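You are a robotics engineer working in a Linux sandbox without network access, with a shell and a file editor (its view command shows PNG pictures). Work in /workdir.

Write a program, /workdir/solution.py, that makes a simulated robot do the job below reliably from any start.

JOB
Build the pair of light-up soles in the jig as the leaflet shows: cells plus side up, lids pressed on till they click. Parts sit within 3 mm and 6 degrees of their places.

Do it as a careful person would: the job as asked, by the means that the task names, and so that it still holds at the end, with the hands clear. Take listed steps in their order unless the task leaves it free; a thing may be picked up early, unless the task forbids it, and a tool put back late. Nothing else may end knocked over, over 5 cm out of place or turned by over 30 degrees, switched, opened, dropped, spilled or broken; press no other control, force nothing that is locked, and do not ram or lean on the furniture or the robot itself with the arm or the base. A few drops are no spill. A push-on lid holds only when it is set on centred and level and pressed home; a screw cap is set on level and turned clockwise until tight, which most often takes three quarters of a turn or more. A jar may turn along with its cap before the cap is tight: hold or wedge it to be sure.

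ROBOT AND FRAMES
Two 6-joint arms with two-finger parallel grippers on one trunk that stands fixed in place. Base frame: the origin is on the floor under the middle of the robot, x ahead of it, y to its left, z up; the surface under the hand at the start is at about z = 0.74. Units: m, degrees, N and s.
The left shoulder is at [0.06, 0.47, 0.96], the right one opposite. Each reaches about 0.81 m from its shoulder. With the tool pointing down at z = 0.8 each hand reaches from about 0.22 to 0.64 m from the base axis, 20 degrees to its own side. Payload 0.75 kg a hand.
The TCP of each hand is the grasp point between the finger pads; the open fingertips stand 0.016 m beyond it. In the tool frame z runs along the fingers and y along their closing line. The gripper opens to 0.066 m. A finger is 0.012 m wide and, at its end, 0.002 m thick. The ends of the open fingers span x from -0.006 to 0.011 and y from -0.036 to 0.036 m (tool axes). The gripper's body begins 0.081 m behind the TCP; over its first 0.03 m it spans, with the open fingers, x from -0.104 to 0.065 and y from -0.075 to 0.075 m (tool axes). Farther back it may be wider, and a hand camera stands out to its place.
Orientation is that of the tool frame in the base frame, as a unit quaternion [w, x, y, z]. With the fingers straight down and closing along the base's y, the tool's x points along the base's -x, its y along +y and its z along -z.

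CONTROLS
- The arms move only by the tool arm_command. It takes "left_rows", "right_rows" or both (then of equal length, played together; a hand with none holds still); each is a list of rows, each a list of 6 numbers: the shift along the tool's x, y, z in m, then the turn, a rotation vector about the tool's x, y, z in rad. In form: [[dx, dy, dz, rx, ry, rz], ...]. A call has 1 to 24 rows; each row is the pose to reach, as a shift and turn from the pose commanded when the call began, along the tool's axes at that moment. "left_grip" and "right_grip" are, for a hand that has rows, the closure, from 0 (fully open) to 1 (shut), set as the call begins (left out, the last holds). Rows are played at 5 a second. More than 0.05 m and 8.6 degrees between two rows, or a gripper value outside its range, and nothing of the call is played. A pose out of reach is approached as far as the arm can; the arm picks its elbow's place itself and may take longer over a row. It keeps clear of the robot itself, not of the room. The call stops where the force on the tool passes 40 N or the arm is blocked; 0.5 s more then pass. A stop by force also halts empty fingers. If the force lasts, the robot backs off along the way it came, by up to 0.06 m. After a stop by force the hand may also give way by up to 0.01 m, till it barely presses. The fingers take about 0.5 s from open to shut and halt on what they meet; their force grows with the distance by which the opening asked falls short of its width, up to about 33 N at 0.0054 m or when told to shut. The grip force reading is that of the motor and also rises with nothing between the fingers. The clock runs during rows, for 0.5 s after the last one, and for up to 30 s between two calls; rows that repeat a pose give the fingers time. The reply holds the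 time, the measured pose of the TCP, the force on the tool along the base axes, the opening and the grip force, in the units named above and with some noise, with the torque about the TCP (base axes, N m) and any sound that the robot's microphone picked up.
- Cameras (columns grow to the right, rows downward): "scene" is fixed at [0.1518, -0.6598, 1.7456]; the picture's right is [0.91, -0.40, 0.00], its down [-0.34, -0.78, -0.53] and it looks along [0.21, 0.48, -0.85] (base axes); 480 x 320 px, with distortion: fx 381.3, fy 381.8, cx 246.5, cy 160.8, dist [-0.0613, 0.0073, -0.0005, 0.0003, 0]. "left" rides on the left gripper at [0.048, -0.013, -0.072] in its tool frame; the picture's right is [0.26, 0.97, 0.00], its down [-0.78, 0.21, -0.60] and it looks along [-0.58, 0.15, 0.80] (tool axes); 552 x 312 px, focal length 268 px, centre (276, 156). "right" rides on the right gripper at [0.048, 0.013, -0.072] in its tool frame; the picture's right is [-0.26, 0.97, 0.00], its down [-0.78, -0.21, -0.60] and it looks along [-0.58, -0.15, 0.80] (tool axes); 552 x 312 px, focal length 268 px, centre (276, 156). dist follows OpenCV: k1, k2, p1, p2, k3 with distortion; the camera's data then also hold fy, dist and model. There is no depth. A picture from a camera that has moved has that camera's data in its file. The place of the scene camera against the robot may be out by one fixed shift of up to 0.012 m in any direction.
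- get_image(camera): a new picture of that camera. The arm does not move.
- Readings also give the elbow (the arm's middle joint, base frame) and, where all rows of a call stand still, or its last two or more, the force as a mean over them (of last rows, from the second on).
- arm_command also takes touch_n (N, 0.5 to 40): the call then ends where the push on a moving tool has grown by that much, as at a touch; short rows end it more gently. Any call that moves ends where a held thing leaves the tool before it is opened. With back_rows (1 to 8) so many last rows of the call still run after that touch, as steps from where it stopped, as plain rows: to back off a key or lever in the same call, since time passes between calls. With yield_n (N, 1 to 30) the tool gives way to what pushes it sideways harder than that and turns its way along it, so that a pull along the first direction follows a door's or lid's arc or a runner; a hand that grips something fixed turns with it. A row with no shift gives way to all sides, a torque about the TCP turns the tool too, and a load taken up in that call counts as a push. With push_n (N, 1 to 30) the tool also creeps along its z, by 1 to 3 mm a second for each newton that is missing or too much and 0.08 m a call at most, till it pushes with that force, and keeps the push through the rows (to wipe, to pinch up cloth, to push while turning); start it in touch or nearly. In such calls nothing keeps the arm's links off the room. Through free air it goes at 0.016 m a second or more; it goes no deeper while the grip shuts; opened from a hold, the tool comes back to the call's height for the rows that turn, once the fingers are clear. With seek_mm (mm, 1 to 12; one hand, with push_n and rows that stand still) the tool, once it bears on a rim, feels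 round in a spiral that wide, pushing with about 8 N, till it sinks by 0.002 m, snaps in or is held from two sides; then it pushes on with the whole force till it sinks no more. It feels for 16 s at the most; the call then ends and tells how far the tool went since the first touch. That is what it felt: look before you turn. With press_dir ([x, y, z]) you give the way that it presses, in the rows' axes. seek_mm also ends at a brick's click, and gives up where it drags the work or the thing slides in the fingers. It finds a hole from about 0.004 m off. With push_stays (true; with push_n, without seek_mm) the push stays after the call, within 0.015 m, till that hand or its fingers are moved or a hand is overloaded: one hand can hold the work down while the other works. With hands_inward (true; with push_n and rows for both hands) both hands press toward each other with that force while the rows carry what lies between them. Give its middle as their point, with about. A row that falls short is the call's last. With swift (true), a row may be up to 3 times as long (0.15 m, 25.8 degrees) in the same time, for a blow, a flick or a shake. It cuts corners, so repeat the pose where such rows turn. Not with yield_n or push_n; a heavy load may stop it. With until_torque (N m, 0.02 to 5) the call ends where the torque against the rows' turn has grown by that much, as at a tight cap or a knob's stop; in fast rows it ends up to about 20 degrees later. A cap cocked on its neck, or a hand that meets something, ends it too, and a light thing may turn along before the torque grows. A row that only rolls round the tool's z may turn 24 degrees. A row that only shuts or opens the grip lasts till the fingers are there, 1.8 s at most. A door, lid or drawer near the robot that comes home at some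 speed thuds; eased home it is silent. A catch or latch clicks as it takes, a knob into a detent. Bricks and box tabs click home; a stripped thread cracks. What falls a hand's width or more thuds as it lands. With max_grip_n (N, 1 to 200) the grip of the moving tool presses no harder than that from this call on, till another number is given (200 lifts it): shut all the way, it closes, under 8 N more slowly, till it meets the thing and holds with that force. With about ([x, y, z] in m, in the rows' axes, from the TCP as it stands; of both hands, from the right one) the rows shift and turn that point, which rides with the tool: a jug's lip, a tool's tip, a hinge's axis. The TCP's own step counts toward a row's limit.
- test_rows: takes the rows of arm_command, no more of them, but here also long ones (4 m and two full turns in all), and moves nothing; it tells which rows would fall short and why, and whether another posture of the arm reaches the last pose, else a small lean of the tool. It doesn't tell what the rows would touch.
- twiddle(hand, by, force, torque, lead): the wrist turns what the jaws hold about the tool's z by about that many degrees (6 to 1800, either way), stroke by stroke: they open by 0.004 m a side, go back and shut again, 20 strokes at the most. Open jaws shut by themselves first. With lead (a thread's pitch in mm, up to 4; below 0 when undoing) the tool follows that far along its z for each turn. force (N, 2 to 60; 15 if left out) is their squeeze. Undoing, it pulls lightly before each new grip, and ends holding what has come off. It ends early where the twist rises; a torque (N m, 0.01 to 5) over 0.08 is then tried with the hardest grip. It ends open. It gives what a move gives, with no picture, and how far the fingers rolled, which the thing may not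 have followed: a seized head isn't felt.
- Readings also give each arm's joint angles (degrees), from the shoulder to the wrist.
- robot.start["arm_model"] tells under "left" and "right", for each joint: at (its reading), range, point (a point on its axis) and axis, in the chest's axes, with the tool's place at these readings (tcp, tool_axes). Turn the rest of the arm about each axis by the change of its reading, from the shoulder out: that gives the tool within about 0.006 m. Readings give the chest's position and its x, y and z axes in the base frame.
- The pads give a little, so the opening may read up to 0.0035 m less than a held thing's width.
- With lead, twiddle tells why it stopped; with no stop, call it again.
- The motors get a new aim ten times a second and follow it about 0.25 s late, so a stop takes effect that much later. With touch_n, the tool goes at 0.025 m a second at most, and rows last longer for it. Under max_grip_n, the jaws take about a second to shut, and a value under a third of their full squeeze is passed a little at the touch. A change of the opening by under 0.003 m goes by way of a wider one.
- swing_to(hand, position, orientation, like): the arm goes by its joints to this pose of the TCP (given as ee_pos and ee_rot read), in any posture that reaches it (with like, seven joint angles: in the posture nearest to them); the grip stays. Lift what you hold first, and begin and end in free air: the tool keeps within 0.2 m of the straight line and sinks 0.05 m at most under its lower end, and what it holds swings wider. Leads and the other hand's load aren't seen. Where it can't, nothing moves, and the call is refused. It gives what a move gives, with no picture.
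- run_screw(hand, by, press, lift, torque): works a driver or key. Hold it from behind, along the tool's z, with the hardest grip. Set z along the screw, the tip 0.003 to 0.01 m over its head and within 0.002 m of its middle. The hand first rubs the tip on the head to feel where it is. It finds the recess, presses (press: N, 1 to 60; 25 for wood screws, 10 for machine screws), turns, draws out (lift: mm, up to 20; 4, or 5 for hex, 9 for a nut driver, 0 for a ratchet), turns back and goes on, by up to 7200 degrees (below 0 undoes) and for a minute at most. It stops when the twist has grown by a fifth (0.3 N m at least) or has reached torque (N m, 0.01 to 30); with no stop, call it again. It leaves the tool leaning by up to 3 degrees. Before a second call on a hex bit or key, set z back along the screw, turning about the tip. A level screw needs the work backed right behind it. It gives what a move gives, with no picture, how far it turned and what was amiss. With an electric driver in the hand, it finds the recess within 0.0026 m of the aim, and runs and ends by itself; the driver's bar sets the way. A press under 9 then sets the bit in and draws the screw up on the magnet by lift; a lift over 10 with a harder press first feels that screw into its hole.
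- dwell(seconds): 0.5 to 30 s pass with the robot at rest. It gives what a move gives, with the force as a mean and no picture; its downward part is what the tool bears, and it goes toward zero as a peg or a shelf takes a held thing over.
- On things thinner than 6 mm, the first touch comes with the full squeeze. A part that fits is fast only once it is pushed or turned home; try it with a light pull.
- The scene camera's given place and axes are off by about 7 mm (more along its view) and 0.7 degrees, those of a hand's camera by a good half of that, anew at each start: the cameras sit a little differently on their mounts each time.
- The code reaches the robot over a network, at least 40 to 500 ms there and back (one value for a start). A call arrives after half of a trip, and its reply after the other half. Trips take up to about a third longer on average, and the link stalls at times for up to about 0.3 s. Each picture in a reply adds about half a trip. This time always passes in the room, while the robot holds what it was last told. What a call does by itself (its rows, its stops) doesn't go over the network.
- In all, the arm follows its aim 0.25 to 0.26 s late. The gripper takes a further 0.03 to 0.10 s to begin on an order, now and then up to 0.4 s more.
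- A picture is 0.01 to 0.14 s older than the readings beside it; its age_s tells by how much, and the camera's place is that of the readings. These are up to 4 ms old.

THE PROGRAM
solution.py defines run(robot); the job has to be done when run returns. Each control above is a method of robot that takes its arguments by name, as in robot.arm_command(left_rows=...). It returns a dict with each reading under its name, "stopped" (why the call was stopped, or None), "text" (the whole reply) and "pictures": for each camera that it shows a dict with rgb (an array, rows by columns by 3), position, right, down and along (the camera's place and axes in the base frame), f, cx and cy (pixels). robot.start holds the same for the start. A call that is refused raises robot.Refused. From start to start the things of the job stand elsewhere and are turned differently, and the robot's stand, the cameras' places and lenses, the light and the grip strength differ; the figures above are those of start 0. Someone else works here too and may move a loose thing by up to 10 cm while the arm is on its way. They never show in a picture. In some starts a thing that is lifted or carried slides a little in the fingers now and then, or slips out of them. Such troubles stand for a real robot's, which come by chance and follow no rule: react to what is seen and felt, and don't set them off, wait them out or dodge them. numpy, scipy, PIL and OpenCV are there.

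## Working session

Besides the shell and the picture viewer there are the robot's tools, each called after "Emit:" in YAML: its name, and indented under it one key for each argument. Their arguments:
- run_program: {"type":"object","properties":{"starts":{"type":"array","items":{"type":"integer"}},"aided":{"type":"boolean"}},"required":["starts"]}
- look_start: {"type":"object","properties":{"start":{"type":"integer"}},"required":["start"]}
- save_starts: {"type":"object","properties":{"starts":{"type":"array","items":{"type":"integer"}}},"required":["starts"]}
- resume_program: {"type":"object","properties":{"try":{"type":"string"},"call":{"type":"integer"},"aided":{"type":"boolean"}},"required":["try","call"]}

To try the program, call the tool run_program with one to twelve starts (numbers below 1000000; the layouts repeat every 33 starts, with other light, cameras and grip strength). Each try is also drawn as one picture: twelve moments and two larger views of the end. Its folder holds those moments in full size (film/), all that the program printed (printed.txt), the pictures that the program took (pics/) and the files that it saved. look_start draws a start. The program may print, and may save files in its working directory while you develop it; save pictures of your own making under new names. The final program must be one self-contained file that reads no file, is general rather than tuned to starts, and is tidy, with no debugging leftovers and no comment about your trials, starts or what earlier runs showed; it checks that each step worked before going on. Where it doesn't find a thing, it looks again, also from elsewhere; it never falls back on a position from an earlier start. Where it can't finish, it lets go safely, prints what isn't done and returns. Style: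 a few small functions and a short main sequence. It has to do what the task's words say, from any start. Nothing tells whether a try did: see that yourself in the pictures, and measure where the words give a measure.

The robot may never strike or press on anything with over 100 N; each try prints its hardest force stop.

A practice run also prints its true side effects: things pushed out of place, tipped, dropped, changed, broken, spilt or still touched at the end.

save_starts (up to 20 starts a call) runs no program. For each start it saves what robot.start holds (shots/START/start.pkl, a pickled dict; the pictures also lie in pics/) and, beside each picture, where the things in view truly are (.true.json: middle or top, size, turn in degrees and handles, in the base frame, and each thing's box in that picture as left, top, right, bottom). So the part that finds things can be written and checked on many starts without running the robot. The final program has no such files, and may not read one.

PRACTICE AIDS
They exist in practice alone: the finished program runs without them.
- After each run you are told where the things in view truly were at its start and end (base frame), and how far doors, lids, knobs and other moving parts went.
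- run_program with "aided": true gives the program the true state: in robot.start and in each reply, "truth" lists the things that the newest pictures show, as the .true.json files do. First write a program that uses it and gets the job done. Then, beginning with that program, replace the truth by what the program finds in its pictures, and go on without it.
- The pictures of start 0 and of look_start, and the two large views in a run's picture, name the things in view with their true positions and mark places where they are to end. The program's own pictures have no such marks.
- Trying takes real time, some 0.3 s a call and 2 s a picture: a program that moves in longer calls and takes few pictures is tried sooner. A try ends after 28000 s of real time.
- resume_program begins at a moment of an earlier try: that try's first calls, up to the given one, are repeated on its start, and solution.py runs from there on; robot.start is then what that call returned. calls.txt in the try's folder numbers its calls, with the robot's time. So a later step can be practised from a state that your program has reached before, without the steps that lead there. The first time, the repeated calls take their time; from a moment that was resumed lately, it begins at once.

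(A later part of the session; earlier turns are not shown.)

```bash
cd /workdir; cat dev/src/a_base.py dev/src/b_see.py
```

```text
"""Builds the pair of light-up soles in the jig.

The hand cameras find the parts by their outlines, and the same pictures calibrate the arms.
Lengths are in mm, angles in radians unless named degrees, poses are 4 x 4 matrices.
"""
from collections import namedtuple
from contextlib import suppress
from functools import cache

import cv2
import numpy as np
from scipy.interpolate import CubicSpline
from scipy.ndimage import gaussian_filter1d
from scipy.spatial import cKDTree
from scipy.spatial.transform import Rotation

TABLE = 740.0
X, Y, Z = np.eye(3)
norm, rad = np.linalg.norm, np.radians


class Trouble(Exception):
    """A step that can't be carried through."""


class Lost(Exception):
    """A part is not where it was taken to be."""


# ---------------------------------------------------------------- poses

def pose(shift=(0, 0, 0), turn=(0, 0, 0)):
    shift, turn = np.broadcast_arrays(np.array(shift, float), np.array(turn, float))
    T = np.zeros(shift.shape[:-1] + (4, 4))
    T[..., :3, :3] = Rotation.from_rotvec(turn.reshape(-1, 3).copy()).as_matrix().reshape(T[..., :3, :3].shape)
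    T[..., :3, 3], T[..., 3, 3] = shift, 1
    return T


def spin(axis, angle):
    return pose(turn=np.multiply.outer(angle, axis))


def inv(T):
    return np.linalg.inv(T)


def twist(T):
    return np.r_[T[:3, 3], Rotation.from_matrix(T[:3, :3]).as_rotvec()]


def untwist(d):
    return pose(d[:3], d[3:])


def carry(T, points):
    return points @ np.swapaxes(T[..., :3, :3], -1, -2) + T[..., None, :3, 3]


def adjoint(T):
    """Takes a small twist in the frame T to the frame in which T is given."""
    R = T[:3, :3]
    return np.block([[R, np.cross(T[:3, 3], R.T).T], [0 * R, R]])


def yaw_of(T):
    return np.arctan2(T[1, 0], T[0, 0])


def level(T, z):
    return pose((T[0, 3], T[1, 3], z), yaw_of(T) * Z)


def raised(T, height):
    return pose(np.multiply.outer(height, Z)) @ T


def at_height(curve, z):
    return np.c_[curve, np.broadcast_to(z, len(curve))]


# ---------------------------------------------------------------- the parts' drawings

def normals(curve):
    t = np.roll(curve, -1, 0) - np.roll(curve, 1, 0)
    return np.c_[t[:, 1], -t[:, 0]] / np.maximum(norm(t, axis=1), 1e-9)[:, None]


def evenly(curve, step=1.5):
    ring = np.vstack([curve, curve[:1]])
    s = np.r_[0, np.cumsum(norm(np.diff(ring, axis=0), axis=1))]
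    at = np.linspace(0, s[-1], max(8, int(s[-1] / step)), endpoint=False)
    return np.c_[np.interp(at, s, ring[:, 0]), np.interp(at, s, ring[:, 1])]


def spline(knots, step=1.5):
    ring = np.array(knots + knots[:1])
    s = np.r_[0, np.cumsum(norm(np.diff(ring, axis=0), axis=1))]
    return evenly(CubicSpline(s, ring, bc_type="periodic")(np.linspace(0, s[-1], 900, endpoint=False)), step)


def rounded(width, length, radius, step=1.5):
    a = (np.arange(120) + 0.5) * np.pi / 60
    way = np.c_[np.cos(a), np.sin(a)]
    return evenly(radius * way + np.sign(way) * [width / 2 - radius, length / 2 - radius], step)


def circle(diameter):
    return rounded(diameter, diameter, diameter / 2)


def grown(curve, by):
    return curve + by * normals(curve)


# Outlines of the left sole: x to the right, y toward the toe.
SOLE = spline([(-11.8, 88.2), (-27, 69.1), (-35.5, 30.9), (-29.1, -23.6), (-26.9, -57.3), (-20.2, -83.7), (-15.3, -88.6),
               (17.1, -88), (26.8, -60.9), (26.6, -21.9), (28.3, -1.7), (32.7, 19.1), (22.6, 83.3), (12.2, 91.9)], 3)
POCKETS = {
    "toe cushion": ((-0.1, 68.2), spline([(24.8, -6.6), (25, -3.3), (24.3, -1), (7.7, 18.1), (-8.9, 13.8), (-20.2, -0.3),
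                                          (-24.6, -11.1), (-25.1, -14), (-23, -17.7), (-19.3, -18.4), (-17.2, -18),
                                          (20.1, -9.7), (22, -9.1)])),
    "ball cushion": ((-0.3, 30.4), spline([(25.8, 17.4), (22.7, 19), (19.9, 18.7), (9.1, 16.3), (-20.3, 9.7), (-25.9, 7.2),
                                           (-27.1, 1.9), (-27.2, -1.6), (-26.6, -12.1), (-24.9, -17.6), (-21.9, -18.9),
                                           (-18.7, -18.5), (20.9, -9.7), (23.1, -9), (25.1, -7.3), (26.1, -3.7),
                                           (27.2, 11.9)])),
    "shank": ((0.3, -13), rounded(17.6, 41.4, 4.1)),
    "heel light": ((0.45, -59), rounded(32.3, 38.3, 4.9)),
}
JIG_POCKET = np.array([-52.2, -0.25])
GAP = 0.8
LETTERS = {1: [[(-2.9, 4.6), (-2.9, -4.3), (3.4, -4.3)]],
           -1: [[(-3, -4.3), (-3, 3.8), (1.5, 3.8), (2.9, 1.9), (1.5, -0.3), (-3, -0.3)], [(0.3, -0.3), (3, -4.3)]]}

PLUS = [[(-4.5, 0), (4.5, 0)], [(0, -4.5), (0, 4.5)]]


class Shape:
    """A part as a prism, with the edges that a camera sees. The tint grows from the surroundings to the part."""

    def __init__(self, rim, height, tint, holes=(), foot=0.0, side=1):
        def mirrored(curve):
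            return (curve * [side, 1])[::side]

        self.rim, self.height, self.tint, self.foot = mirrored(rim), height, np.array(tint, float), foot
        self.holes, self.dark = [mirrored(hole) for hole in holes], max(tint) < 0
        edges = [(self.rim, height, 1, 0), (self.rim, foot, 1, 1)] + [(hole, height, -1, 2) for hole in self.holes]
        self.points = np.vstack([at_height(curve, z) for curve, z, _, _ in edges])
        self.normals = np.vstack([at_height(sign * normals(curve), 0) for curve, _, sign, _ in edges])
        self.group = np.concatenate([np.full(len(curve), group) for curve, _, _, group in edges])
        self.hull = self.points[self.group < 2][::3]
        self.radius = norm(self.rim, axis=1).max()
        self.step = norm(self.rim[1] - self.rim[0])


def drawings(side):
    inlay = {kind: grown(curve, -GAP) for kind, (_, curve) in POCKETS.items()}
    tray = grown(SOLE, 4.74) + JIG_POCKET
    parts = {
        "jig": (rounded(223.5, 229.5, 0.3, 4), 12.8, (1, 0.3, 0), [tray, (tray * [-1, 1])[::-1]]),
        "outsole": (grown(SOLE, 3.74), 14, (1, 0, -0.8), [grown(SOLE, 0.83)]),
        "midsole": (SOLE, 18.05, (1, 1, 1), [curve + at for at, curve in POCKETS.values()]),
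        "toe cushion": (inlay["toe cushion"], 9, (1, 1, -2)),
        "ball cushion": (inlay["ball cushion"], 9, (-1.3, 0, 1)),
        "shank": (inlay["shank"], 5.5, (-1, -1, -1)),
        "heel light": (grown(inlay["heel light"], 0.1), 16.5, (-1, 2, -0.8), [circle(21.55)]),
        "lid": (circle(25.3), 9.2, (2, -1, -1), (), 3.8),
        "cell": (circle(19.8), 3.1, (0, 0, 0)),
        "cell rest": (circle(39.3), 3.3, (0, 0, 0)),
    }
    return {kind: Shape(*args, side=side) for kind, args in parts.items()}


SHAPES = {side: drawings(side) for side in (1, -1)}
HANDED = ("outsole", "midsole", "toe cushion", "ball cushion")
REST_HEIGHT = 16.0

# ---------------------------------------------------------------- the arm and its hand

UPPER, FORE, WRIST, CRANK = 305.8, 300.0, 199.7, rad(11.22)
LOW, HIGH = rad([-170, -100, 21, -170, 8, -170]), rad([170, 67, 170, 170, 121, 170])
OPEN = 66.0
# A finger's outline at its tip: x, distance outward from the pad's edge, z.
FINGER_EDGE = np.array([(13.8, 14.3, -12.6), (8.3, 0.3, 16.7), (-1.7, -0.1, 15.7), (-11.9, 2.7, -12.6)])
FINGER_PIECES = [np.array([(8.3, 0.3, 16.7), (-1.7, -0.1, 15.7), (18, 24, -33), (18, 4.5, -33), (-26, 6.5, -52)]),
                 np.array([(x, y, z) for x, z in ((18, -29), (23, -36), (24, -45), (-20, -45)) for y in (4.5, 27)] +
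                          [(x, y, z) for x, z in ((17, -62), (-30, -80)) for y in (7, 45)])]


def finger(points, sign, width):
    return np.c_[points[:, 0], sign * (width / 2 + points[:, 1]), points[:, 2]]


def shoulder(side):
    return np.array([60, 470 * side, 960.0])


def forward(side, q):
    q = np.moveaxis(q, -1, 0)
    T = pose(shoulder(side)) @ spin(Z, q[0]) @ spin(Y, q[1] + CRANK) @ pose(UPPER * Z) @ spin(Y, q[2] - CRANK)
    return T @ pose(FORE * Z) @ spin(Z, q[3]) @ spin(Y, q[4]) @ spin(Z, q[5]) @ pose(WRIST * Z)


def inverse(side, T):
    w = T[..., :3, 3] - WRIST * T[..., :3, 2] - shoulder(side)
    d = np.minimum(norm(w, axis=-1), UPPER + FORE - 0.01)
    heading = np.arctan2(w[..., 1], w[..., 0])
    upper = np.arctan2(norm(w[..., :2], axis=-1), w[..., 2])
    upper = upper - np.arccos(np.clip((UPPER ** 2 + d * d - FORE ** 2) / (2 * UPPER * d), -1, 1))
    bend = np.arccos(np.clip((d * d - UPPER ** 2 - FORE ** 2) / (2 * UPPER * FORE), -1, 1))
    M = spin(Y, -upper - bend) @ spin(Z, -heading) @ T
    return np.stack([heading, upper - CRANK, bend + CRANK, np.arctan2(M[..., 1, 2], M[..., 0, 2]),
                     np.arccos(np.clip(M[..., 2, 2], -1, 1)), np.arctan2(M[..., 2, 1], -M[..., 2, 0])], -1)


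def joint_margin(q):
    return np.minimum(q - LOW, HIGH - q).min(-1)


def picture_pose(picture):
    T = pose(1000 * np.array(picture["position"]))
    T[:3, :3] = Rotation.from_matrix(np.array([picture[k] for k in ("right", "down", "along")]).T).as_matrix()
    return T


def tool_pose(reply, name):
    w, x, y, z = reply[name + "_ee_rot"]
    return pose(1000 * np.array(reply[name + "_ee_pos"]), Rotation.from_quat([x, y, z, w]).as_rotvec())


def given_mount(side):
    right, along = np.array([0.257 * side, 0.9665, 0]), np.array([-0.576, 0.153 * side, 0.803])
    return picture_pose(dict(position=(0.048, -0.013 * side, -0.072), right=right, down=np.cross(along, right), along=along))


# ---------------------------------------------------------------- pictures

MAT = np.array([115.0, 133.0, 148.0])
# How much the lower edge of a part's wall counts: a seat hides it and shadows blur it.
IN_SEAT, ON_MAT, IN_AIR = 0.0, 0.3, 1.0


class View:
    """One picture of a hand camera, white-balanced on the mat, with the fingers masked."""

    def __init__(self, picture, mount, width):
        self.f, self.centre = picture["f"], np.array([picture["cx"], picture["cy"]]) - 0.5
        self.rgb = np.array(picture["rgb"], np.float32)
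        self.size = np.array(self.rgb.shape[1::-1])
        self.camera, self.arm = None, None
        self.fingers = self.mask([carry(inv(mount), finger(piece, sign, width))
                                  for sign in (1, -1) for piece in FINGER_PIECES], 4)
        soft = cv2.GaussianBlur(self.rgb, (0, 0), 1) + 8
        chroma = np.log(soft / MAT)
        like_mat = (np.ptp(chroma, axis=2) < 0.17) & (abs(chroma[..., 1]) < 0.5) & ~self.fingers
        gain = (MAT + 8) / np.median(soft[like_mat], axis=0) if like_mat.mean() > 0.1 else np.ones(3)
        self.rgb *= np.float32(gain)
        soft *= np.float32(gain)
        self.light = soft[..., 1]
        self.red, self.blue = np.log(soft[..., 0] / self.light), np.log(soft[..., 2] / self.light)
        self.grey = (abs(self.red) < 0.13) & (abs(self.blue) < 0.12) & (self.blue - self.red < 0.12)
        self.mat = (abs(self.red + 0.16) < 0.1) & (abs(self.blue - 0.11) < 0.08) & ~self.grey & ~self.fingers

    def pixels(self, points):
        return self.f * points[..., :2] / np.maximum(points[..., 2:], 3) + self.centre

    def on_plane(self, pixels, z):
        rays = np.c_[(pixels - self.centre) / self.f, np.ones(len(pixels))] @ self.camera[:3, :3].T
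        return self.camera[:2, 3] + rays[:, :2] * ((z - self.camera[2, 3]) / np.minimum(rays[:, 2], -1e-3))[:, None]

    def mask(self, bodies, margin):
        mask = np.zeros(self.rgb.shape[:2], np.uint8)
        for points in bodies:
            if points[:, 2].min() > -25:
                cv2.fillConvexPoly(mask, cv2.convexHull(self.pixels(points).round().astype(np.int32)), 1)
        return cv2.dilate(mask, np.ones((2 * margin + 1,) * 2, np.uint8)) > 0

    def shows(self, pixels, hidden):
        at = np.clip(pixels, 0, self.size - 1).round().astype(int)
        return ((pixels > 3) & (pixels < self.size - 4)).all(-1) & ~hidden[at[..., 1], at[..., 0]]

    def sample(self, pixels):
        return cv2.remap(self.rgb, np.float32(pixels), None, cv2.INTER_CUBIC, borderMode=cv2.BORDER_REPLICATE)

    def edges(self, pixels, across, tint, reach):
        """Offsets along `across` to the nearest strong fall of the tint, and how strong that is."""
        steps = np.arange(-reach - 1.5, reach + 1.6, 0.5)
        line, along = pixels[:, None] + steps[:, None] * across[:, None], across[:, None, ::-1] * [1, -1]
        colours = sum(self.sample(line + k * along) for k in (-1, 0, 1)) / 3
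        fall = (colours[:, :-4] - colours[:, 4:] + colours[:, 1:-3] - colours[:, 3:-1]) / 3
        strength = norm(fall, axis=2) * (fall @ tint >= 0)
        middle = strength[:, 1:-1]
        peaks = np.sqrt(middle) * (middle >= strength[:, :-2]) * (middle > strength[:, 2:])
        best = (peaks * np.exp(-(steps[3:-3] / reach) ** 2)).argmax(1)
        a, b, c = (strength[np.arange(len(best)), best + k] for k in range(3))
        shift = np.clip(0.25 * (a - c) / np.minimum(a - 2 * b + c, -1e-6), -0.5, 0.5)
        return steps[3:-3][best] + shift, b * (peaks.max(1) > 0)

    def patches(self, kind):
        """Masks of the pixels that have the colour of this kind of part."""
        red, blue, light, grey = self.red, self.blue, self.light, self.grey
        return {
            "jig": lambda: [grey & (light < 105), grey & (light < 135)],
            "outsole": lambda: [(red > 0.3) & (blue < -0.25 * red)],
            "midsole": lambda: [grey & (light > 170), grey & (light > 205)],
            "toe cushion": lambda: [(blue < -0.35) & (abs(red - 0.1) < 0.2)],
            "ball cushion": lambda: [(blue - red > 0.47) & (blue > 0.14)],
            "shank": lambda: [(grey & (light < 130)) | (light < 60)],
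            "heel light": lambda: [(red < -0.05) & (blue < -0.02) & (red + blue < -0.17)],
            "lid": lambda: [(red > 0.22) & (blue > -0.3 * red)],
            "cell": lambda: [grey],
            "cell rest": lambda: [grey],
        }[kind]()


def edge_rows(view, shape, M, hidden, foot, reach):
    """Follows a shape's edges, with the shape at M in the camera's frame.

    Returns for each point how it moves with the pose, how far off it is found, how strongly, and two weights.
    """
    points, outward = carry(M, shape.points), shape.normals @ M[:3, :3].T
    pixels = view.pixels(points)
    facing = -np.sum(points * outward, 1) / norm(points, axis=1)
    wall = facing * (shape.height - shape.foot) * view.f / points[:, 2].clip(3)
    walled = wall > (0 if foot == IN_AIR else 1 if shape.dark else 3)
    brink = 0 if shape.dark else 0.3 * (wall > 3) if foot == IN_AIR else 1
    worth = np.choose(shape.group, [np.where(walled, brink, 1), foot * walled, 1])
    use = view.shows(pixels, hidden) & (points[:, 2] > 30) & (worth > 0)
    if use.sum() < 6:
        return np.zeros((0, 7)), *np.zeros((4, 0))
    points, outward, pixels, wall, group = (a[use] for a in (points, outward, pixels, wall, shape.group))
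    along = view.pixels(points + 0.1 * np.cross(M[:3, 2], outward)) - pixels
    across = along[:, ::-1] * [-1, 1] / norm(along, axis=1)[:, None]
    offset, strength = view.edges(pixels, across, shape.tint, reach)
    if foot == IN_AIR:
        strength *= (group != 0) | (wall < 3) | (offset < 0.6 * wall)
    slope = np.c_[across, -np.sum(across * points[:, :2], 1) / points[:, 2]] * view.f / points[:, 2:] @ M[:3, :3]
    J = np.c_[slope, np.cross(shape.points[use], slope), np.ones(len(slope))]
    return J, offset, strength, worth[use], np.minimum(1, 2.5 * shape.step * norm(along, axis=1))


def fit(looks, shape, T, spread, start=None, foot=ON_MAT, reaches=(6, 4, 2.5, 2)):
    """Fits a shape's edges to pictures, each given as (view, camera's pose, hidden pixels).

    The pose T and its covariance `spread` are what is known. Returns the twist from T to the fitted pose, its
    covariance, the share of the edge points that were found and their number.
    """
    known = inv(np.pad(spread, (0, 1)) + np.diag([1e-4] * 3 + [1e-9] * 3 + [(0.3 * len(looks)) ** 2]))
    d = np.zeros(7) if start is None else np.r_[twist(inv(T) @ start), 0]
    for reach in reaches:
        rows = [edge_rows(view, shape, inv(camera) @ T @ untwist(d[:6]), hidden, foot, reach)
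                for view, camera, hidden in looks]
        J, offset, strength, worth, density = map(np.concatenate, zip(*rows))
        if len(J) < 12:
            return d[:6], spread, 0.0, 0
        trust = np.clip((strength - 2) / 10, 0, 1) * worth * density
        step = np.r_[np.zeros(6), d[6]]
        for scale in (0.7, 0.4, 0.3, 0.3):
            weight = trust / (1 + ((offset - J @ step) / (scale * reach)) ** 2) ** 2 / (0.4 * reach) ** 2
            H = known + J.T @ (J * weight[:, None])
            step = np.linalg.solve(H, J.T @ (weight * offset) - known @ np.r_[d[:6], 0])
        d = np.r_[twist(untwist(d[:6]) @ untwist(step[:6])), step[6]]
    found = np.exp(-((offset - J @ step) / 0.9) ** 2) * (strength > 4)
    return d[:6], inv(H)[:6, :6], np.average(found, weights=worth), len(found)


def blobs(view, kind, z):
    """Outlines, laid on the plane where they belong, of the patches that have a part's colour and size."""
    shape = SHAPES[1][kind]
    area = cv2.contourArea(np.float32((shape.holes[0] if kind == "jig" else shape.rim)))
    masks = [cv2.morphologyEx(np.uint8(m & ~view.fingers), cv2.MORPH_OPEN, np.ones((3, 3), np.uint8)) for m in view.patches(kind)]
    near_fingers = cv2.dilate(np.uint8(view.fingers), np.ones((5, 5), np.uint8)) > 0
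    for contour in [c for mask in masks for c in cv2.findContours(mask, cv2.RETR_CCOMP, cv2.CHAIN_APPROX_NONE)[0]]:
        if len(contour) < 24 or cv2.contourArea(contour, oriented=True) > 0:
            continue
        pixels = gaussian_filter1d(contour[:, 0].astype(float), 1.5, axis=0, mode="wrap")
        top = view.on_plane(pixels, z + shape.height)
        toward = view.camera[:2, 3] - top
        steep = norm(toward, axis=1).max() < 1.7 * (view.camera[2, 3] - z)
        if steep and 0.35 < cv2.contourArea(np.float32(top)) / area < 2.8:
            outward = normals(top)
            if kind not in ("jig", "midsole"):
                near = np.sum(outward * toward, 1) > 0
                top[near] = view.on_plane(pixels[near], z + shape.foot)
            use = np.flatnonzero(view.shows(pixels, near_fingers))
            around = (pixels - 5 * normals(pixels))[use]
            on_mat = kind == "jig" or z > TABLE + 1 or np.sum(view.shows(around, ~view.mat)) > 0.5 * len(use)
            if len(use) > 0.55 * len(pixels) and on_mat:
                use = use[::max(1, len(use) // 50)]
                yield top[use] @ [1, 1j], outward[use] @ [1, 1j]


def alignments(rim, points, outward, count):
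    """The best ways (misfit, place, yaw) to lay an outline on points, which are given as complex numbers."""
    tree, model, model_out = cKDTree(rim), rim @ [1, 1j], normals(rim) @ [1, 1j]
    slack = 1.5 + np.ptp(rim) / 45

    def nearest(place, turn):
        local = (points - place[:, None]) / turn[:, None]
        gaps, index = tree.query(np.stack([local.real, local.imag], -1))
        return np.minimum(gaps / slack / 2, 1).mean(1), model[index], 1 / (1 + (gaps / slack) ** 2)

    seeds = np.arange(3) * len(points) // 3
    turn = (outward[seeds, None] / model_out[::2]).ravel()
    place = (points[seeds, None] - turn.reshape(3, -1) * model[::2]).ravel()
    for keep in (30, 30, 20, 20, 14, 14, 14, 14, 14, 14):
        misfit, near, weight = nearest(place, turn)
        best = np.argsort(misfit)[:keep]
        misfit, near, weight = misfit[best], near[best], weight[best] / weight[best].sum(1)[:, None]
        here, there = weight @ points, np.sum(weight * near, 1)
        turn = np.exp(1j * np.angle(np.sum(weight * (points - here[:, None]) * np.conj(near - there[:, None]), 1)))
        place = here - turn * there
    found = []
    for m, p, t in zip(misfit, place, turn):
        if m < 0.55 and all(abs(t - np.exp(1j * yaw)) > 0.4 for _, _, yaw in found):
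            found.append((m, p, np.angle(t)))
    return found[:count]


def coloured(view, kind, shape, T):
    """The share of a ring just inside a part's outline that has the part's colour."""
    ring = grown(shape.holes[0], -8) if kind == "jig" else grown(shape.rim, -1.6)
    pixels = view.pixels(carry(inv(view.camera) @ T, at_height(ring, shape.height)))
    other = view.fingers | ~np.any(view.patches(kind), axis=0)
    return view.shows(pixels, other).sum() / max(1, view.shows(pixels, view.fingers).sum())


def mark_match(view, M, shape, strokes):
    """How well dark strokes show in the middle of a part's top."""
    grid = np.stack(np.meshgrid(*[np.arange(-7.5, 7.6, 0.5)] * 2), -1).reshape(-1, 2)
    patch = view.sample(view.pixels(carry(M, at_height(grid, shape.height))).reshape(31, 31, 2)).sum(2)
    mark = np.zeros((25, 25), np.uint8)
    cv2.polylines(mark, [np.int32(np.round((np.array(s) * 2 + 12) * 8)) for s in strokes], False, 255, 2, cv2.LINE_AA, 3)
    return cv2.matchTemplate(-patch, cv2.GaussianBlur(np.float32(mark), (0, 0), 1), cv2.TM_CCOEFF_NORMED).max()


def fit_mount(views, mount, width):
    """Where the camera truly sits, from the outline of the open fingers in pictures with differing backgrounds."""
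    view = views[0]
    view.rgb = np.max([v.rgb for v in views], axis=0)
    grey = cv2.GaussianBlur(view.rgb.mean(2).clip(50, 100), (0, 0), 1.5)
    ends = np.array([finger(FINGER_EDGE, sign, width) for sign in (1, -1)])
    ways = np.repeat(np.diff(ends, axis=1).reshape(-1, 3), 12, 0)
    points = np.repeat(ends[:, :3].reshape(-1, 3), 12, 0) + np.tile(np.linspace(0.12, 0.88, 12), 6)[:, None] * ways
    points, ways = carry(inv(mount), points), ways @ mount[:3, :3]
    along = view.pixels(points + 0.01 * ways) - view.pixels(points)
    across = along[:, ::-1] * [-1, 1] * np.repeat([1, -1], 36)[:, None] / norm(along, axis=1)[:, None]
    shifts = np.mgrid[-10:10.1:0.8, -10:10.1:0.8, -24:24.1:1.5].reshape(3, -1).T
    pixels = view.pixels(points + shifts[:, None])
    outside, inside = (cv2.remap(grey, np.float32(pixels + k * across), None, cv2.INTER_LINEAR) for k in (2.5, -2.5))
    M = pose(shifts[np.argmax((outside - inside).sum(1))])
    known = np.diag(1 / np.r_[8, 8, 8, rad([0.3, 0.3, 0.3])] ** 2)
    for reach in (4, 3, 2, 2):
        P = carry(M, points)
        offset, strength = view.edges(view.pixels(P), across, -np.ones(3), reach)
        slope = np.c_[across, -np.sum(across * P[:, :2], 1) / P[:, 2]] * view.f / P[:, 2:]
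        J, weight = np.c_[slope, np.cross(P, slope)], (strength > 6) / (1 + (3 * offset / reach) ** 2)
        M = untwist(np.linalg.solve(known + J.T @ (J * weight[:, None]), J.T @ (weight * offset) - known @ twist(M))) @ M
    return mount @ inv(M), np.mean((abs(offset) < 0.7) & (strength > 6))
```

```bash
cd /workdir; cat dev/src/c_world.py dev/src/d_plan.py; cat dev/devlib.py
```

```text
# ---------------------------------------------------------------- what is known of the room and the arms

# An arm's errors: the joints' offsets, the tool's, and a part that holds only near one pose.
LOCAL_DOUBT = np.r_[0.4, 0.4, 0.4, rad([0.1, 0.1, 0.1])]
ARM_DOUBT = np.r_[rad([1, 0.5, 1.3, 2.2, 2.5, 2.6]), 0.6, 0.6, 1, rad([0.35, 0.35, 0.2]), LOCAL_DOUBT]
ARM_DRIFT = np.r_[rad([0.01, 0.01, 0.02, 0.03, 0.03, 0.03]), np.zeros(6)]
LYING = np.r_[40, 40, 0.15, 0.002, 0.002, 0.5]
TURNS = {"shank": (0, 180), "heel light": (0, 180)} | dict.fromkeys(("cell", "cell rest", "lid"), range(0, 360, 10))


class Thing:
    def __init__(self, kind, side):
        self.kind, self.side, self.T = kind, side, None
        self.slot, self.score, self.askew, self.tried = None, 0.0, False, []
        self.seat, self.local, self.fitted = None, None, False

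    @property
    def shape(self):
        return SHAPES[self.side][self.kind]

    @property
    def top(self):
        return (self.T @ pose(self.shape.height * Z))[:3, 3]

    @property
    def goal(self):
        return self.seat.T @ self.local

    @property
    def depth(self):
        """How far the part goes into its seat."""
        return self.seat.shape.height - self.local[2, 3]

    def proud(self, T):
        """How far the highest point of the part's foot is from home, with the part at T."""
        return carry(inv(self.goal) @ T, at_height(self.shape.rim, 0))[:, 2].max()

    def astray(self, T):
        """How far the part lies to the side of its place, with the part at T."""
        return norm((inv(self.goal) @ T)[:2, 3])

    def stack(self):
        return [self] + (self.seat.stack() if self.seat else [])

    def alike(self, T):
        """The poses in which the part looks the same as in T."""
        return T @ spin(Z, rad(np.array(TURNS.get(self.kind, (0,)), float)))

    def nearest(self, T):
        return max(self.alike(T), key=lambda M: M[:3, 0] @ self.T[:3, 0])


class World:
    """A Kalman filter over the arms' reading errors and the things' poses."""

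    def __init__(self):
        self.errors = np.zeros(36)
        self.P = np.diag(np.r_[ARM_DOUBT, ARM_DOUBT] ** 2)
        self.things, self.clicks, self.last = [], 0, {1: np.zeros(6), -1: np.zeros(6)}

    @staticmethod
    def slots(side):
        return np.arange(18) + (0 if side > 0 else 18)

    def hand(self, side, q, errors=None):
        e = self.errors[self.slots(side)] if errors is None else errors
        return forward(side, q + e[..., :6]) @ pose(e[..., 6:9] + e[..., 12:15], e[..., 9:12] + e[..., 15:])

    def joints(self, side, T):
        e = self.errors[self.slots(side)]
        return inverse(side, T @ inv(untwist(e[6:12] + e[12:]))) - e[:6]

    def all(self, kind):
        return [t for t in self.things if t.kind == kind]

    def put(self, thing, T, doubt=LYING):
        """Enters a thing, or forgets all that was known of its place."""
        if thing.slot is None:
            thing.slot, self.P = len(self.P) + np.arange(6), np.pad(self.P, (0, 6))
        if thing not in self.things:
            self.things.append(thing)
        thing.T = T
        self.P[thing.slot], self.P[:, thing.slot] = 0, 0
        self.P[thing.slot, thing.slot] = doubt ** 2

    def loosen(self, thing, by):
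        self.P[thing.slot, thing.slot] += np.r_[by, by, 0, 0, 0, by / thing.shape.radius] ** 2

    def begin(self, view, arm, q):
        """Makes this the newest picture."""
        slots = self.slots(arm.side)
        kept = np.ones(len(self.P))
        kept[slots[12:]] = 0.8 * np.exp(-norm(q - self.last[arm.side]) / rad(15))
        self.errors *= kept[:36]
        self.P *= np.outer(kept, kept)
        self.P[slots, slots] += np.r_[ARM_DRIFT ** 2, (1 - kept[slots[12:]] ** 2) * LOCAL_DOUBT ** 2]
        hands = self.hand(arm.side, q, self.errors[slots] + 1e-4 * np.eye(19, 18))
        view.slopes = np.array([twist(inv(hands[-1]) @ T) for T in hands[:-1]]).T / 1e-4
        view.arm, view.q, self.last[arm.side] = arm, q, q
        self.locate(view)

    def locate(self, view):
        view.hand = self.hand(view.arm.side, view.q)
        view.camera = view.hand @ view.arm.mount

    def slopes(self, view, T, slot=None):
        """How the pose at which the camera sees a thing changes with the filter's state."""
        H = np.zeros((6, len(self.P)))
        H[:, self.slots(view.arm.side)] = -adjoint(inv(T) @ view.hand) @ view.slopes
        if slot is not None:
            H[:, slot] = np.eye(6)
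        return H

    def trial(self, view, shape, T, doubt, **options):
        """Fits a shape near the pose T without learning from it. Returns the pose, the share found and the count."""
        H = self.slopes(view, T)
        spread = H @ self.P @ H.T + np.diag(doubt ** 2)
        d, _, share, count = fit([(view, view.camera, view.fingers)], shape, T, spread, **options)
        return T @ untwist(d), share, count

    def hidden(self, view, thing, T):
        """What the fingers, their load, the things at least as high as this one and the rim of its seat hide."""
        seen, top = inv(view.camera), T[2, 3] + thing.shape.height
        bodies = [carry(seen @ t.T, t.shape.hull) for t in self.things
                  if t not in thing.stack() and t is not view.arm.load and t.top[2] > top - 5 and t.kind != "jig"
                  and norm(t.top - T[:3, 3]) < t.shape.radius + thing.shape.radius + 30]
        if view.arm.load:
            bodies.append(carry(inv(view.arm.mount) @ view.arm.hold, view.arm.load.shape.hull))
        hidden = view.fingers | view.mask(bodies, 3)
        if thing.seat and top < thing.seat.top[2] - 0.8:
            opening = at_height(grown(thing.shape.rim, GAP - 0.4), thing.depth)
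            hidden |= ~view.mask([carry(seen @ thing.goal, opening)], 0)
        return hidden

    def observe(self, view, thing, start=None, enough=0.4, **options):
        """Learns from a thing's edges in the newest picture. Tells whether it was seen where it could be."""
        H = self.slopes(view, thing.T, thing.slot)
        spread = H @ self.P @ H.T
        blur = view.f * np.sqrt(np.trace(spread[:3, :3])) / norm(thing.top - view.camera[:3, 3])
        options.setdefault("reaches", np.geomspace(np.clip(3 * blur, 4, 15), 2, 4 + 2 * (blur > 2.5)))
        options.setdefault("foot", IN_SEAT if thing.seat or thing.askew else ON_MAT)
        start = thing.T if start is None else start
        d, after, share, count = fit([(view, view.camera, self.hidden(view, thing, start))], thing.shape, thing.T,
                                     spread, start, **options)
        surprise = d @ np.linalg.solve(spread, d)
        view.notes = getattr(view, "notes", "") + f" {thing.kind}:{share:.2f}/{count}/{surprise:.0f}" * (count > 0)  #DEV
        if share < 0.55 or count < enough * min(150, len(thing.shape.rim)) or surprise > 40:
            return False
        gain = self.P @ H.T @ inv(spread)
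        change = gain @ d
        self.P -= gain @ (spread - after) @ gain.T
        self.P = (self.P + self.P.T) / 2
        self.errors += change[:36]
        for t in self.things:
            t.T = t.T @ untwist(change[t.slot])
        self.locate(view)
        return True

    def sightings(self, view, kind, z=TABLE, doubt=LYING):
        """The parts of a kind that lie at about this height in the picture, as (score, side, pose)."""
        taken = []
        for points, outward in list(blobs(view, kind, z)):
            options = []
            if any(abs(points.mean() - at) < 0.5 * SHAPES[1][kind].radius for at in taken):
                continue
            for side in (1, -1) if kind in HANDED + ("jig",) else (1,):
                shape = SHAPES[side][kind]
                count = 2 if kind in HANDED else 1
                options += [(m, side, p, yaw) for m, p, yaw in
                            alignments(shape.holes[0] if kind == "jig" else shape.rim, points, outward, count)]
            found = []
            for misfit, side, place, yaw in sorted(options, key=lambda o: o[0]):
                if misfit < min(o[0] for o in options) + 0.12:
                    side = 1 if kind == "jig" else side
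                    shape = SHAPES[side][kind]
                    T, score, count = self.trial(view, shape, pose((place.real, place.imag, z), yaw * Z), doubt,
                                                 reaches=(8, 6, 4, 2.5, 2))
                    if score > 0.55 and count > 0.5 * len(shape.rim) and coloured(view, kind, shape, T) > 0.7:
                        if "cushion" in kind:
                            score += mark_match(view, inv(view.camera) @ T, shape, LETTERS[side])
                        found.append((score, side, T))
            if found:
                best = max(found, key=lambda f: f[0])
                taken += [best[2][:2, 3] @ [1, 1j]] * int(best[0] > 0.75)
                yield best

    def notice(self, view, kind, z=TABLE):
        """Enters the loose parts of a kind that the picture shows. Returns them."""
        seen = []
        for score, side, T in list(self.sightings(view, kind, z)):
            others = (self.all("cell rest") + self.all("heel light")) * (kind in ("shank", "cell"))
            others += self.all("jig") * (kind != "jig")
            if any(cv2.pointPolygonTest(np.float32(t.shape.rim), (inv(t.T) @ T)[:2, 3], True) > -5 for t in others):
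                continue
            near = [t for t in self.all(kind) if not t.seat and t is not view.arm.load
                    and norm(t.T[:2, 3] - T[:2, 3]) < 20 + t.shape.radius]
            thing = min(near, key=lambda t: norm(t.T[:2, 3] - T[:2, 3])) if near else Thing(kind, side)
            if thing in seen:
                continue
            T = thing.nearest(T) if near else T
            if not (near and side == thing.side and self.observe(view, thing, T, reaches=(3, 2))):
                if score < thing.score - 0.15:
                    continue
                thing.side, thing.score = side, score
                self.put(thing, level(T, z))
                self.observe(view, thing, T, reaches=(3, 2))
            thing.score = max(thing.score, score)
            seen.append(thing)
        return seen

# ---------------------------------------------------------------- room to move, grasps and routes

CELL = 2.5
GRID = np.stack(np.meshgrid(np.arange(0, 1000, CELL), np.arange(-850, 850, CELL), indexing="ij"), -1)
STAND_FRONT, STAND_TOP = 185, 835
DOWN = spin(Y, np.pi)
BODY = np.array([(x, y, z) for x in (-104, -50, 0, 65) for y in (-75, 0, 75) for z in (-81, -125)] +
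                [(x, y, z) for x in (30, 66) for y in (-35, 35) for z in (-62,)] +
                [(x, y, z) for x in (-50, 50) for y in (-50, 50) for z in (-200,)], float)
FINGER_SKIN = np.array([(8, 0, 16), (-2, 0, 16), (8, 3, 15), (-2, 3, 15), (11, 8, 3), (-7, 8, 3), (14, 15, -12),
                        (-12, 15, -12), (24, 27, -36), (-20, 27, -36), (24, 4, -36), (-20, 4, -36)], float)
# How far below a part's top the fingertips go.
DEPTHS = {"outsole": 7.5, "midsole": 6.5, "toe cushion": 5, "ball cushion": 5, "shank": 3, "heel light": 6,
          "cell": 2.3, "lid": 3.8}
Grasp = namedtuple("Grasp", "T width opening cost")
Leg = namedtuple("Leg", "side grasp target last")


def chords(kind, side):
    """Lines along which the fingers can close on a part: (cost, middle, span), with points as complex numbers."""
    shape = SHAPES[side][kind]
    edge = np.isin(shape.group, (0, 2) if "sole" in kind else (0,))
    points, outward = shape.points[edge, :2] @ [1, 1j], shape.normals[edge, :2] @ [1, 1j]
    i, j = np.triu_indices(len(points), 1)
    span, middle = points[i] - points[j], (points[i] + points[j]) / 2
    slant = np.maximum(abs(np.angle(outward[i] / span)), abs(np.angle(-outward[j] / span)))
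    wall = abs(span) < 13
    outer = (shape.group[edge][i] == 0) & (shape.group[edge][j] == 0)
    cost = (slant / rad(14)) ** 2 + (abs(middle) / 0.8 / shape.radius) ** 2 + 0.8 * wall + (abs(span) - 61).clip(0) / 3
    found = []
    for k in sorted(np.flatnonzero((slant < rad(13 if "sole" in kind else 36)) & (wall | outer) & (abs(span) < OPEN - 3)), key=cost.__getitem__):
        if all(abs(middle[k] - m) > 22 or abs(np.sin(np.angle(span[k] / s))) > 0.24 for _, m, s in found):
            found.append((cost[k], middle[k], span[k]))
    return found


def hands_at(point, angles):
    """Poses with the fingertips at a point, closing along these angles and leaning about that line, and the leans' costs."""
    angle, flip, lean = (a.ravel() for a in np.meshgrid(angles, (0, 180), np.arange(-42, 43, 6)))
    turns = spin(Z, angle + rad(flip - 90)) @ spin(Y, rad(lean)) @ DOWN
    a, b = np.moveaxis(carry(turns, FINGER_EDGE[1:3] * [1, 0, 1]), 1, 0)
    touch = a + np.clip(0.5 + (lean[:, None] - 6) / 50, 0.15, 0.85) * (b - a)
    touch[:, 2] = np.minimum(a[:, 2], b[:, 2])
    return pose(point - touch) @ turns, ((lean - 6) / 22) ** 2


@cache
def grasps(kind, side):
    """All the ways to hold a part, in its frame, as one Grasp of arrays."""
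    found = []
    for cost, middle, span in chords(kind, side):
        width = abs(span)
        shallow = kind == "midsole" and width < 13
        z = SHAPES[side][kind].height - (4.6 if shallow else DEPTHS[kind])
        found += [(T, width, min(OPEN, width + 14), cost + 1.5 * shallow + lean * (1 + 2 * shallow))
                  for T, lean in zip(*hands_at(np.array([middle.real, middle.imag, z]), [np.angle(span)]))]
    return Grasp(*map(np.array, zip(*found)))


def skin(width):
    half = FINGER_SKIN + np.multiply.outer(width, Y / 2)[..., None, :]
    return np.concatenate([half, half * [1, -1, 1]], -2)


def lookup(grid, points):
    at = np.clip(np.round((points[..., :2] - GRID[0, 0]) / CELL), 0, np.array(grid.shape) - 1).astype(int)
    return grid[at[..., 0], at[..., 1]]


def area(T, *curves):
    mask = np.zeros(GRID.shape[:2], np.uint8)
    for curve in curves:
        at = (carry(T, curve)[:, :2] - GRID[0, 0]) / CELL
        cv2.fillPoly(mask, [np.int32(at[:, ::-1].round())], 1)
    return mask > 0


def footprint(thing, margin=0.0):
    return area(thing.T, *(at_height(grown(thing.shape.rim, margin), z) for z in (0, thing.shape.height)))


def disc(radius):
    return cv2.getStructuringElement(cv2.MORPH_ELLIPSE, (2 * int(radius / CELL) + 1,) * 2)


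class Room:
    """Heights of what the hand must stay above, and where the mat is free."""

    def __init__(self, world):
        self.world = world
        self.mat = np.zeros(GRID.shape[:2], bool)
        self.fixed = np.where(GRID[..., 0] > 610, 1010.0, TABLE + 40)

    def note(self, view):
        points = carry(inv(view.camera), at_height(GRID.reshape(-1, 2), TABLE))
        self.mat |= (view.shows(view.pixels(points), ~view.mat) & (points[:, 2] > 50)).reshape(self.mat.shape)

    def settle(self, jig):
        """Whatever is neither mat nor a part, beside or behind the jig, counts as tall."""
        for thing in self.world.things:
            self.mat |= footprint(thing, 20)
        self.mat = cv2.morphologyEx(np.uint8(self.mat), cv2.MORPH_CLOSE, disc(25)) > 0
        beyond = GRID[..., 0] - jig.T[0, 3]
        depth = cv2.distanceTransform(np.uint8(~self.mat & (beyond > 130)), cv2.DIST_L2, 3) * CELL
        self.fixed = TABLE + np.where(depth > 0, np.minimum(70 + 1.8 * depth, 275), 0)

    def heights(self, skip=None):
        """Two maps: a close one for the fingers and a wide one for the rest of the hand."""
        close = np.where(GRID[..., 0] < STAND_FRONT, STAND_TOP, self.fixed).astype(np.float32)
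        for thing in self.world.things:
            if thing is not skip:
                close = np.where(footprint(thing, 1), np.maximum(close, np.float32(thing.top[2])), close)
        return close, cv2.dilate(close, disc(8))

    def free_spots(self, thing):
        """Poses in which a part can be put down with room around it: on the mat, or resting level on the work."""
        ground = np.where(self.mat & (self.fixed <= TABLE) & (GRID[..., 0] > STAND_FRONT), TABLE, 2000).astype(np.float32)
        for t in sorted(self.world.things, key=lambda t: t.top[2]):
            if t.kind == "jig" or t.seat and "sole" in t.kind:
                ground[footprint(t)] = t.top[2]
                ground[area(t.T, *(at_height(grown(hole, -1.5), 0) for hole in t.shape.holes))] -= 5
            elif t is not thing:
                ground[footprint(t)] = 2000
        x, y, yaw = np.mgrid[220:700:20, -440:441:25, 0:360:360 if thing.kind in ("cell", "lid") else 20].reshape(3, -1)
        spots = pose(np.c_[x, y, 0 * x], np.outer(rad(yaw), Z))
        inner = at_height(np.r_[thing.shape.rim[::4], thing.shape.rim[::6] / 2], 0)
        z = lookup(cv2.dilate(ground, disc(14)), carry(spots, inner)).max(1)
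        spots, z = spots[z < 2000], z[z < 2000]
        borne = lookup(ground, carry(spots, at_height(thing.shape.rim, 0))) > z[:, None] - 1
        reach = thing.shape.rim @ circle(8)[::2].T
        firm = np.all([(borne & (r > 0.3 * r.max())).any(1) for r in reach.T], axis=0)
        return raised(spots, z)[firm if "sole" in thing.kind else borne.all(1)]


def clearance(heights, T, points):
    points = carry(T, points)
    return (points[..., 2] - lookup(heights, points)).min(-1)


def strain(world, side, heights, T, width, sink=1.5):
    """How awkward hand poses are, with the way down to them; infinite where they can't be taken.

    The fingers may lie up to `sink` too low, for a part that drops the last of its way.
    """
    margin = np.minimum(joint_margin(world.joints(side, T)), joint_margin(world.joints(side, raised(T, 45))))
    cost, reached = np.full(margin.shape, np.inf), margin > 0
    low = -clearance(heights[0], T[reached], skin(np.broadcast_to(width, margin.shape)[reached]))
    free = (clearance(heights[1], T[reached], BODY) > 6) & (low < sink)
    cost[reached] = np.where(free, 0.8 * np.exp(-margin[reached] / rad(8)) + low.clip(0) / 8, np.inf)
    return cost


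def route(room, thing, goal):
    """The first leg of the cheapest way to get a part to its goal: straight there, or with a stop on the mat.

    A part that lies askew always stops on the mat, and grasps with which it wouldn't go in cost more.
    """
    world, heights, options = room.world, room.heights(thing), grasps(thing.kind, thing.side)
    goals, count = thing.alike(goal), len(options.cost)
    sink = DEPTHS[thing.kind] + 8 * (thing.kind in ("cell", "heel light"))
    starts = np.concatenate([options.cost + strain(world, side, heights, thing.T @ options.T, options.opening)
                             for side in (1, -1)])
    ends = np.hstack([options.cost + strain(world, side, heights, goals[:, None] @ options.T, options.width + 4, sink)
                      for side in (1, -1)])
    for tried in thing.tried:
        like = np.exp(-norm(options.T[:, :3, :3] - tried.grasp.T[:3, :3], axis=(1, 2)) / 0.5)
        ends += np.r_[like * (tried.side > 0), like * (tried.side < 0)]

    def leg(k, spot=None):
        target = goals[ends[:, k].argmin()] if spot is None else spot
        return Leg(1 if k < count else -1, Grasp(*(field[k % count] for field in options)), target, spot is None)

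    def at_spots(costs):
        best = [k for half in (0, count) for k in half + np.argsort(costs[half:half + count])[:12]]
        table = np.array([costs[k] + 0.5 * strain(world, l.side, heights, spots @ l.grasp.T, l.grasp.opening)
                          if costs[k] < np.inf else np.full(len(spots), np.inf) for k, l in zip(best, map(leg, best))])
        return table.min(0), np.array(best)[table.argmin(0)]

    direct = 0.3 * starts + ends.min(0)
    direct += 1000 * thing.askew
    if direct.min() > 2.5:
        spots = room.free_spots(thing)
        (first, givers), (second, takers) = at_spots(0.4 * starts), at_spots(1.3 * ends.min(0))
        costs = 1.2 + first + second + norm(spots[:, :2, 3] - goal[:2, 3], axis=1) / 2000 + 0.5 * (spots[:, 2, 3] > TABLE + 1)
        if costs.min(initial=np.inf) < direct.min():
            route.legs = [leg(givers[costs.argmin()], spots[costs.argmin()]), leg(takers[costs.argmin()])]  #DEV
            return leg(givers[costs.argmin()], spots[costs.argmin()])
    route.legs = [leg(direct.argmin())]; route.why = starts.min(), ends.min()  #DEV
    if direct.min() == np.inf:
        raise Trouble(f"the {thing.kind} is out of reach")
    return leg(direct.argmin())
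"""Development wrapper: logging, overlays, checkpoints."""
import sys,pickle,time,os,gzip
sys.path.insert(0,'/workdir/dev')
import sol
from sol import *
np.set_printoptions(precision=1,suppress=True,linewidth=200)
cv2.setNumThreads(1)
LOG=None
def log(*a,show=False):
    global LOG
    if LOG is None: LOG=open('log.txt','a')
    s=' '.join(f'{x:.2f}' if isinstance(x,float) else str(x) for x in a)
    LOG.write(f'[{R.n} {R.t:.0f}] '+s+'\n');LOG.flush()
    if show: print(s)
class R:
    n=0;t=0;truth={};pic=0;last=None
    def __init__(s,robot): s.r=robot;s.start=robot.start;s.Refused=robot.Refused;s.note(robot.start)
    def note(s,o):
        R.t=o.get('time',R.t) or R.t
        if o.get('truth'): R.truth=o['truth']
    def __getattr__(s,k):
        def f(**a):
            o=getattr(s.r,k)(**a);R.n+=1;s.note(o)
            if k=='get_image' and 'heard' in o['text']: log('REPLY pic',o['text'][-60:])
            if k!='get_image':
                odd=[l for l in o['text'].split('\n') if l and not l.startswith(('time','left_','right_','chest')) and 'joints allow' not in l and not l.startswith('stop')]
                if o['stopped'] or odd: log('REPLY',o['stopped'],odd)
            return o
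        return f
def draw(v,shape,M,im,col):
    P=carry(M,shape.points[shape.group!=1][::2]);P=P[P[:,2]>20]
    for p in v.pixels(P)*2+0.5:
        if abs(p).max()<3000: cv2.circle(im,tuple((p*16).astype(int)),11,col,-1,cv2.LINE_AA,4)
def flush():
    if R.last is None: return
    v,w,n,load,hold=R.last;R.last=None
    if getattr(v,'notes',''): log('pic',n,v.notes)
    im=cv2.resize(np.uint8(v.rgb.clip(0,255))[...,::-1],None,fx=2,fy=2,interpolation=cv2.INTER_CUBIC)
    for t in w.things:
        if t is not v.arm.load: draw(v,t.shape,inv(v.camera)@t.T,im,(0,255,0) if t in getattr(v,'seen',[]) else (255,0,255))
    if v.arm.load: draw(v,v.arm.load.shape,inv(v.arm.mount)@v.arm.hold,im,(0,255,255))
    im=im[::-1,::-1].copy();cv2.putText(im,str(n),(5,25),0,.9,(0,255,255),2)
    os.makedirs('ov',exist_ok=True);cv2.imwrite(f'ov/{n}.jpg',im,[1,88])
def wrap(cls,name,after=None,before=None):
    f=getattr(cls,name)
    def g(s,*a,**k):
        if before: before(s,*a,**k)
        o=f(s,*a,**k)
        if after: after(o,s,*a,**k)
        return o
    setattr(cls,name,g)
def _begin(o,w,v,arm,q): R.last=(v,w,v.n,arm.load,arm.hold)
_pic=Arm.picture
def picture(s):
    flush();p,q=_pic(s);p['n']=R.n;return p,q
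Arm.picture=picture
wrap(View,'__init__',lambda o,v,p,*a:setattr(v,'n',p.get('n',0)))
wrap(World,'begin',_begin,lambda *a:flush())
wrap(Arm,'play',before=lambda *a,**k:flush())
def _obs(o,w,v,t,*a,**k):
    if o: v.seen=getattr(v,'seen',[])+[t]
wrap(World,'observe',_obs)
def deg(d): return np.r_[d[:3],np.degrees(d[3:])]
def werr(A,B): return np.r_[A[:3,3]-B[:3,3],np.degrees(twist(A@inv(B))[3:])]
wrap(Arm,'glide',lambda o,a,T,*x,**k:log('glide',T[:3,3],'err',werr(a.T,T)))
wrap(Arm,'travel',lambda o,a,T,*x,**k:log('travel',a.name,T[:3,3],'err',werr(a.T,T)))
def truth_of(t):
    c=[o for o in R.truth if {'lid':'cell lid','cell':'coin cell'}.get(t.kind,t.kind) in o['name'] and (t.kind not in HANDED or o['name'].startswith('left' if t.side>0 else 'right'))]
    if not c: return None
    at=t.goal if t.seat else t.T
    o=min(c,key=lambda o:norm(np.array(o['centre'][:2])*1000-at[:2,3]));return '<%d %d z%d-%d yaw%d tilt%d>'%(round(o['centre'][0]*1000),round(o['centre'][1]*1000),*np.round(np.array(o['foot_top_z'])*1000-740),o['yaw'],o['tilt'])
def save(job,name):
    r=job.arms[1].robot
    for a in job.arms.values(): a.robot=None
    pickle.dump((job,R.n),gzip.open(f'{name}.pkl.gz','wb',1));log('SAVED',name)
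    for a in job.arms.values(): a.robot=r
def restore(path,robot=None):
    job,R.n=pickle.load(gzip.open(path,'rb'))
    for a in job.arms.values(): a.robot=robot
    return job
sol.log=log
sol.deg=deg;sol.truth_of=truth_of;sol.werr=werr
def note(*a): pickle.dump((R.n,)+a,open('notes.pkl','ab'))
sol.note=note
```

```bash
cd /workdir; grep -h width runs/016_start12/log.txt runs/016_start1/log.txt | cut -c1-50 | head -24; grep -E "LOST|TROUBLE|DROP|drop" runs/fake1/log.txt | cut -c1-120 | head -20; cat dev/ed.py dev/mk.sh
```

```text
[52 97] width 61.20 62.26 <532 260 z0-14 yaw92 til
[83 153] width 60.40 61.22 <506 -98 z0-14 yaw-91 t
[108 192] width 55.30 55.58 <460 -200 z0-18 yaw-92
[128 229] width 55.60 55.58 <381 -115 z0-18 yaw-14
[163 290] width 55.70 55.58 <578 406 z0-18 yaw-90 
[205 364] width 50.70 52.01 <676 271 z0-9 yaw-127 
[242 434] width 58.90 60.09 <294 -128 z0-10 yaw-12
[278 502] width 28.40 29.86 <291 -278 z0-9 yaw59 t
[300 542] width 28.50 29.86 <299 34 z0-10 yaw-100 
[335 601] width 47.60 49.00 <436 415 z0-13 yaw33 t
[387 696] width 38.60 39.80 <289 178 z0-9 yaw-10 t
[492 887] width 0.00 16.01 <473 126 z24-33 yaw91 t
[507 910] width 38.50 39.80 <300 -23 z0-9 yaw-79 t
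[668 1212] width 0.00 16.01 <473 126 z24-33 yaw89 
[779 1414] width 29.80 30.90 <537 566 z0-17 yaw-16
[819 1490] width 35.80 36.90 <493 -376 z0-17 yaw-1
[857 1559] width 18.40 19.78 <711 398 z16-20 yaw-1
[890 1616] width 18.30 19.78 <574 -304 z16-20 yaw-
[916 1659] width 23.90 25.30 <398 337 z0-10 yaw153
[963 1739] width 24.10 25.30 <426 127 z25-34 yaw-8
[1089 1962] width 24.00 25.25 <670 -210 z0-10 yaw-
[1120 2016] width 24.10 25.30 <340 36 z0-10 yaw1 t
[64 115] width 0.00 62.26 <411 323 z0-14 yaw-90 ti
[75 132] width 61.70 62.26 <411 322 z0-14 yaw-90 t
[165 234] FAKE DROP midsole [434.8  72.8 752. ]
[166 235] LOST midsole <435 73 z12-30 yaw-89 tilt0>
[362 510] FAKE DROP shank [421.8 176.9 764.2]
[363 511] LOST shank <422 177 z24-30 yaw-89 tilt0>
[625 877] FAKE DROP cell [375.8 176.7 761. ]
[626 878] LOST cell <376 177 z21-24 yaw-159 tilt0>
def sub(f,a,b,n=1):
    f='/workdir/dev/src/'+f+'.py';s=open(f).read()
    assert s.count(a)>=1,(f,a)
    open(f,'w').write(s.replace(a,b) if n==0 else s.replace(a,b,n))
def between(f,a,b,new):
    f='/workdir/dev/src/'+f+'.py';s=open(f).read();i=s.index(a);j=s.index(b,i) if b else len(s)
    open(f,'w').write(s[:i]+new+s[j:])
A,B,C,D,E,F='a_base','b_see','c_world','d_plan','e_arm','f_job'
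cat /workdir/dev/src/*.py > /workdir/dev/sol.py
grep -v "#DEV" /workdir/dev/sol.py > /workdir/dev/final.py
```

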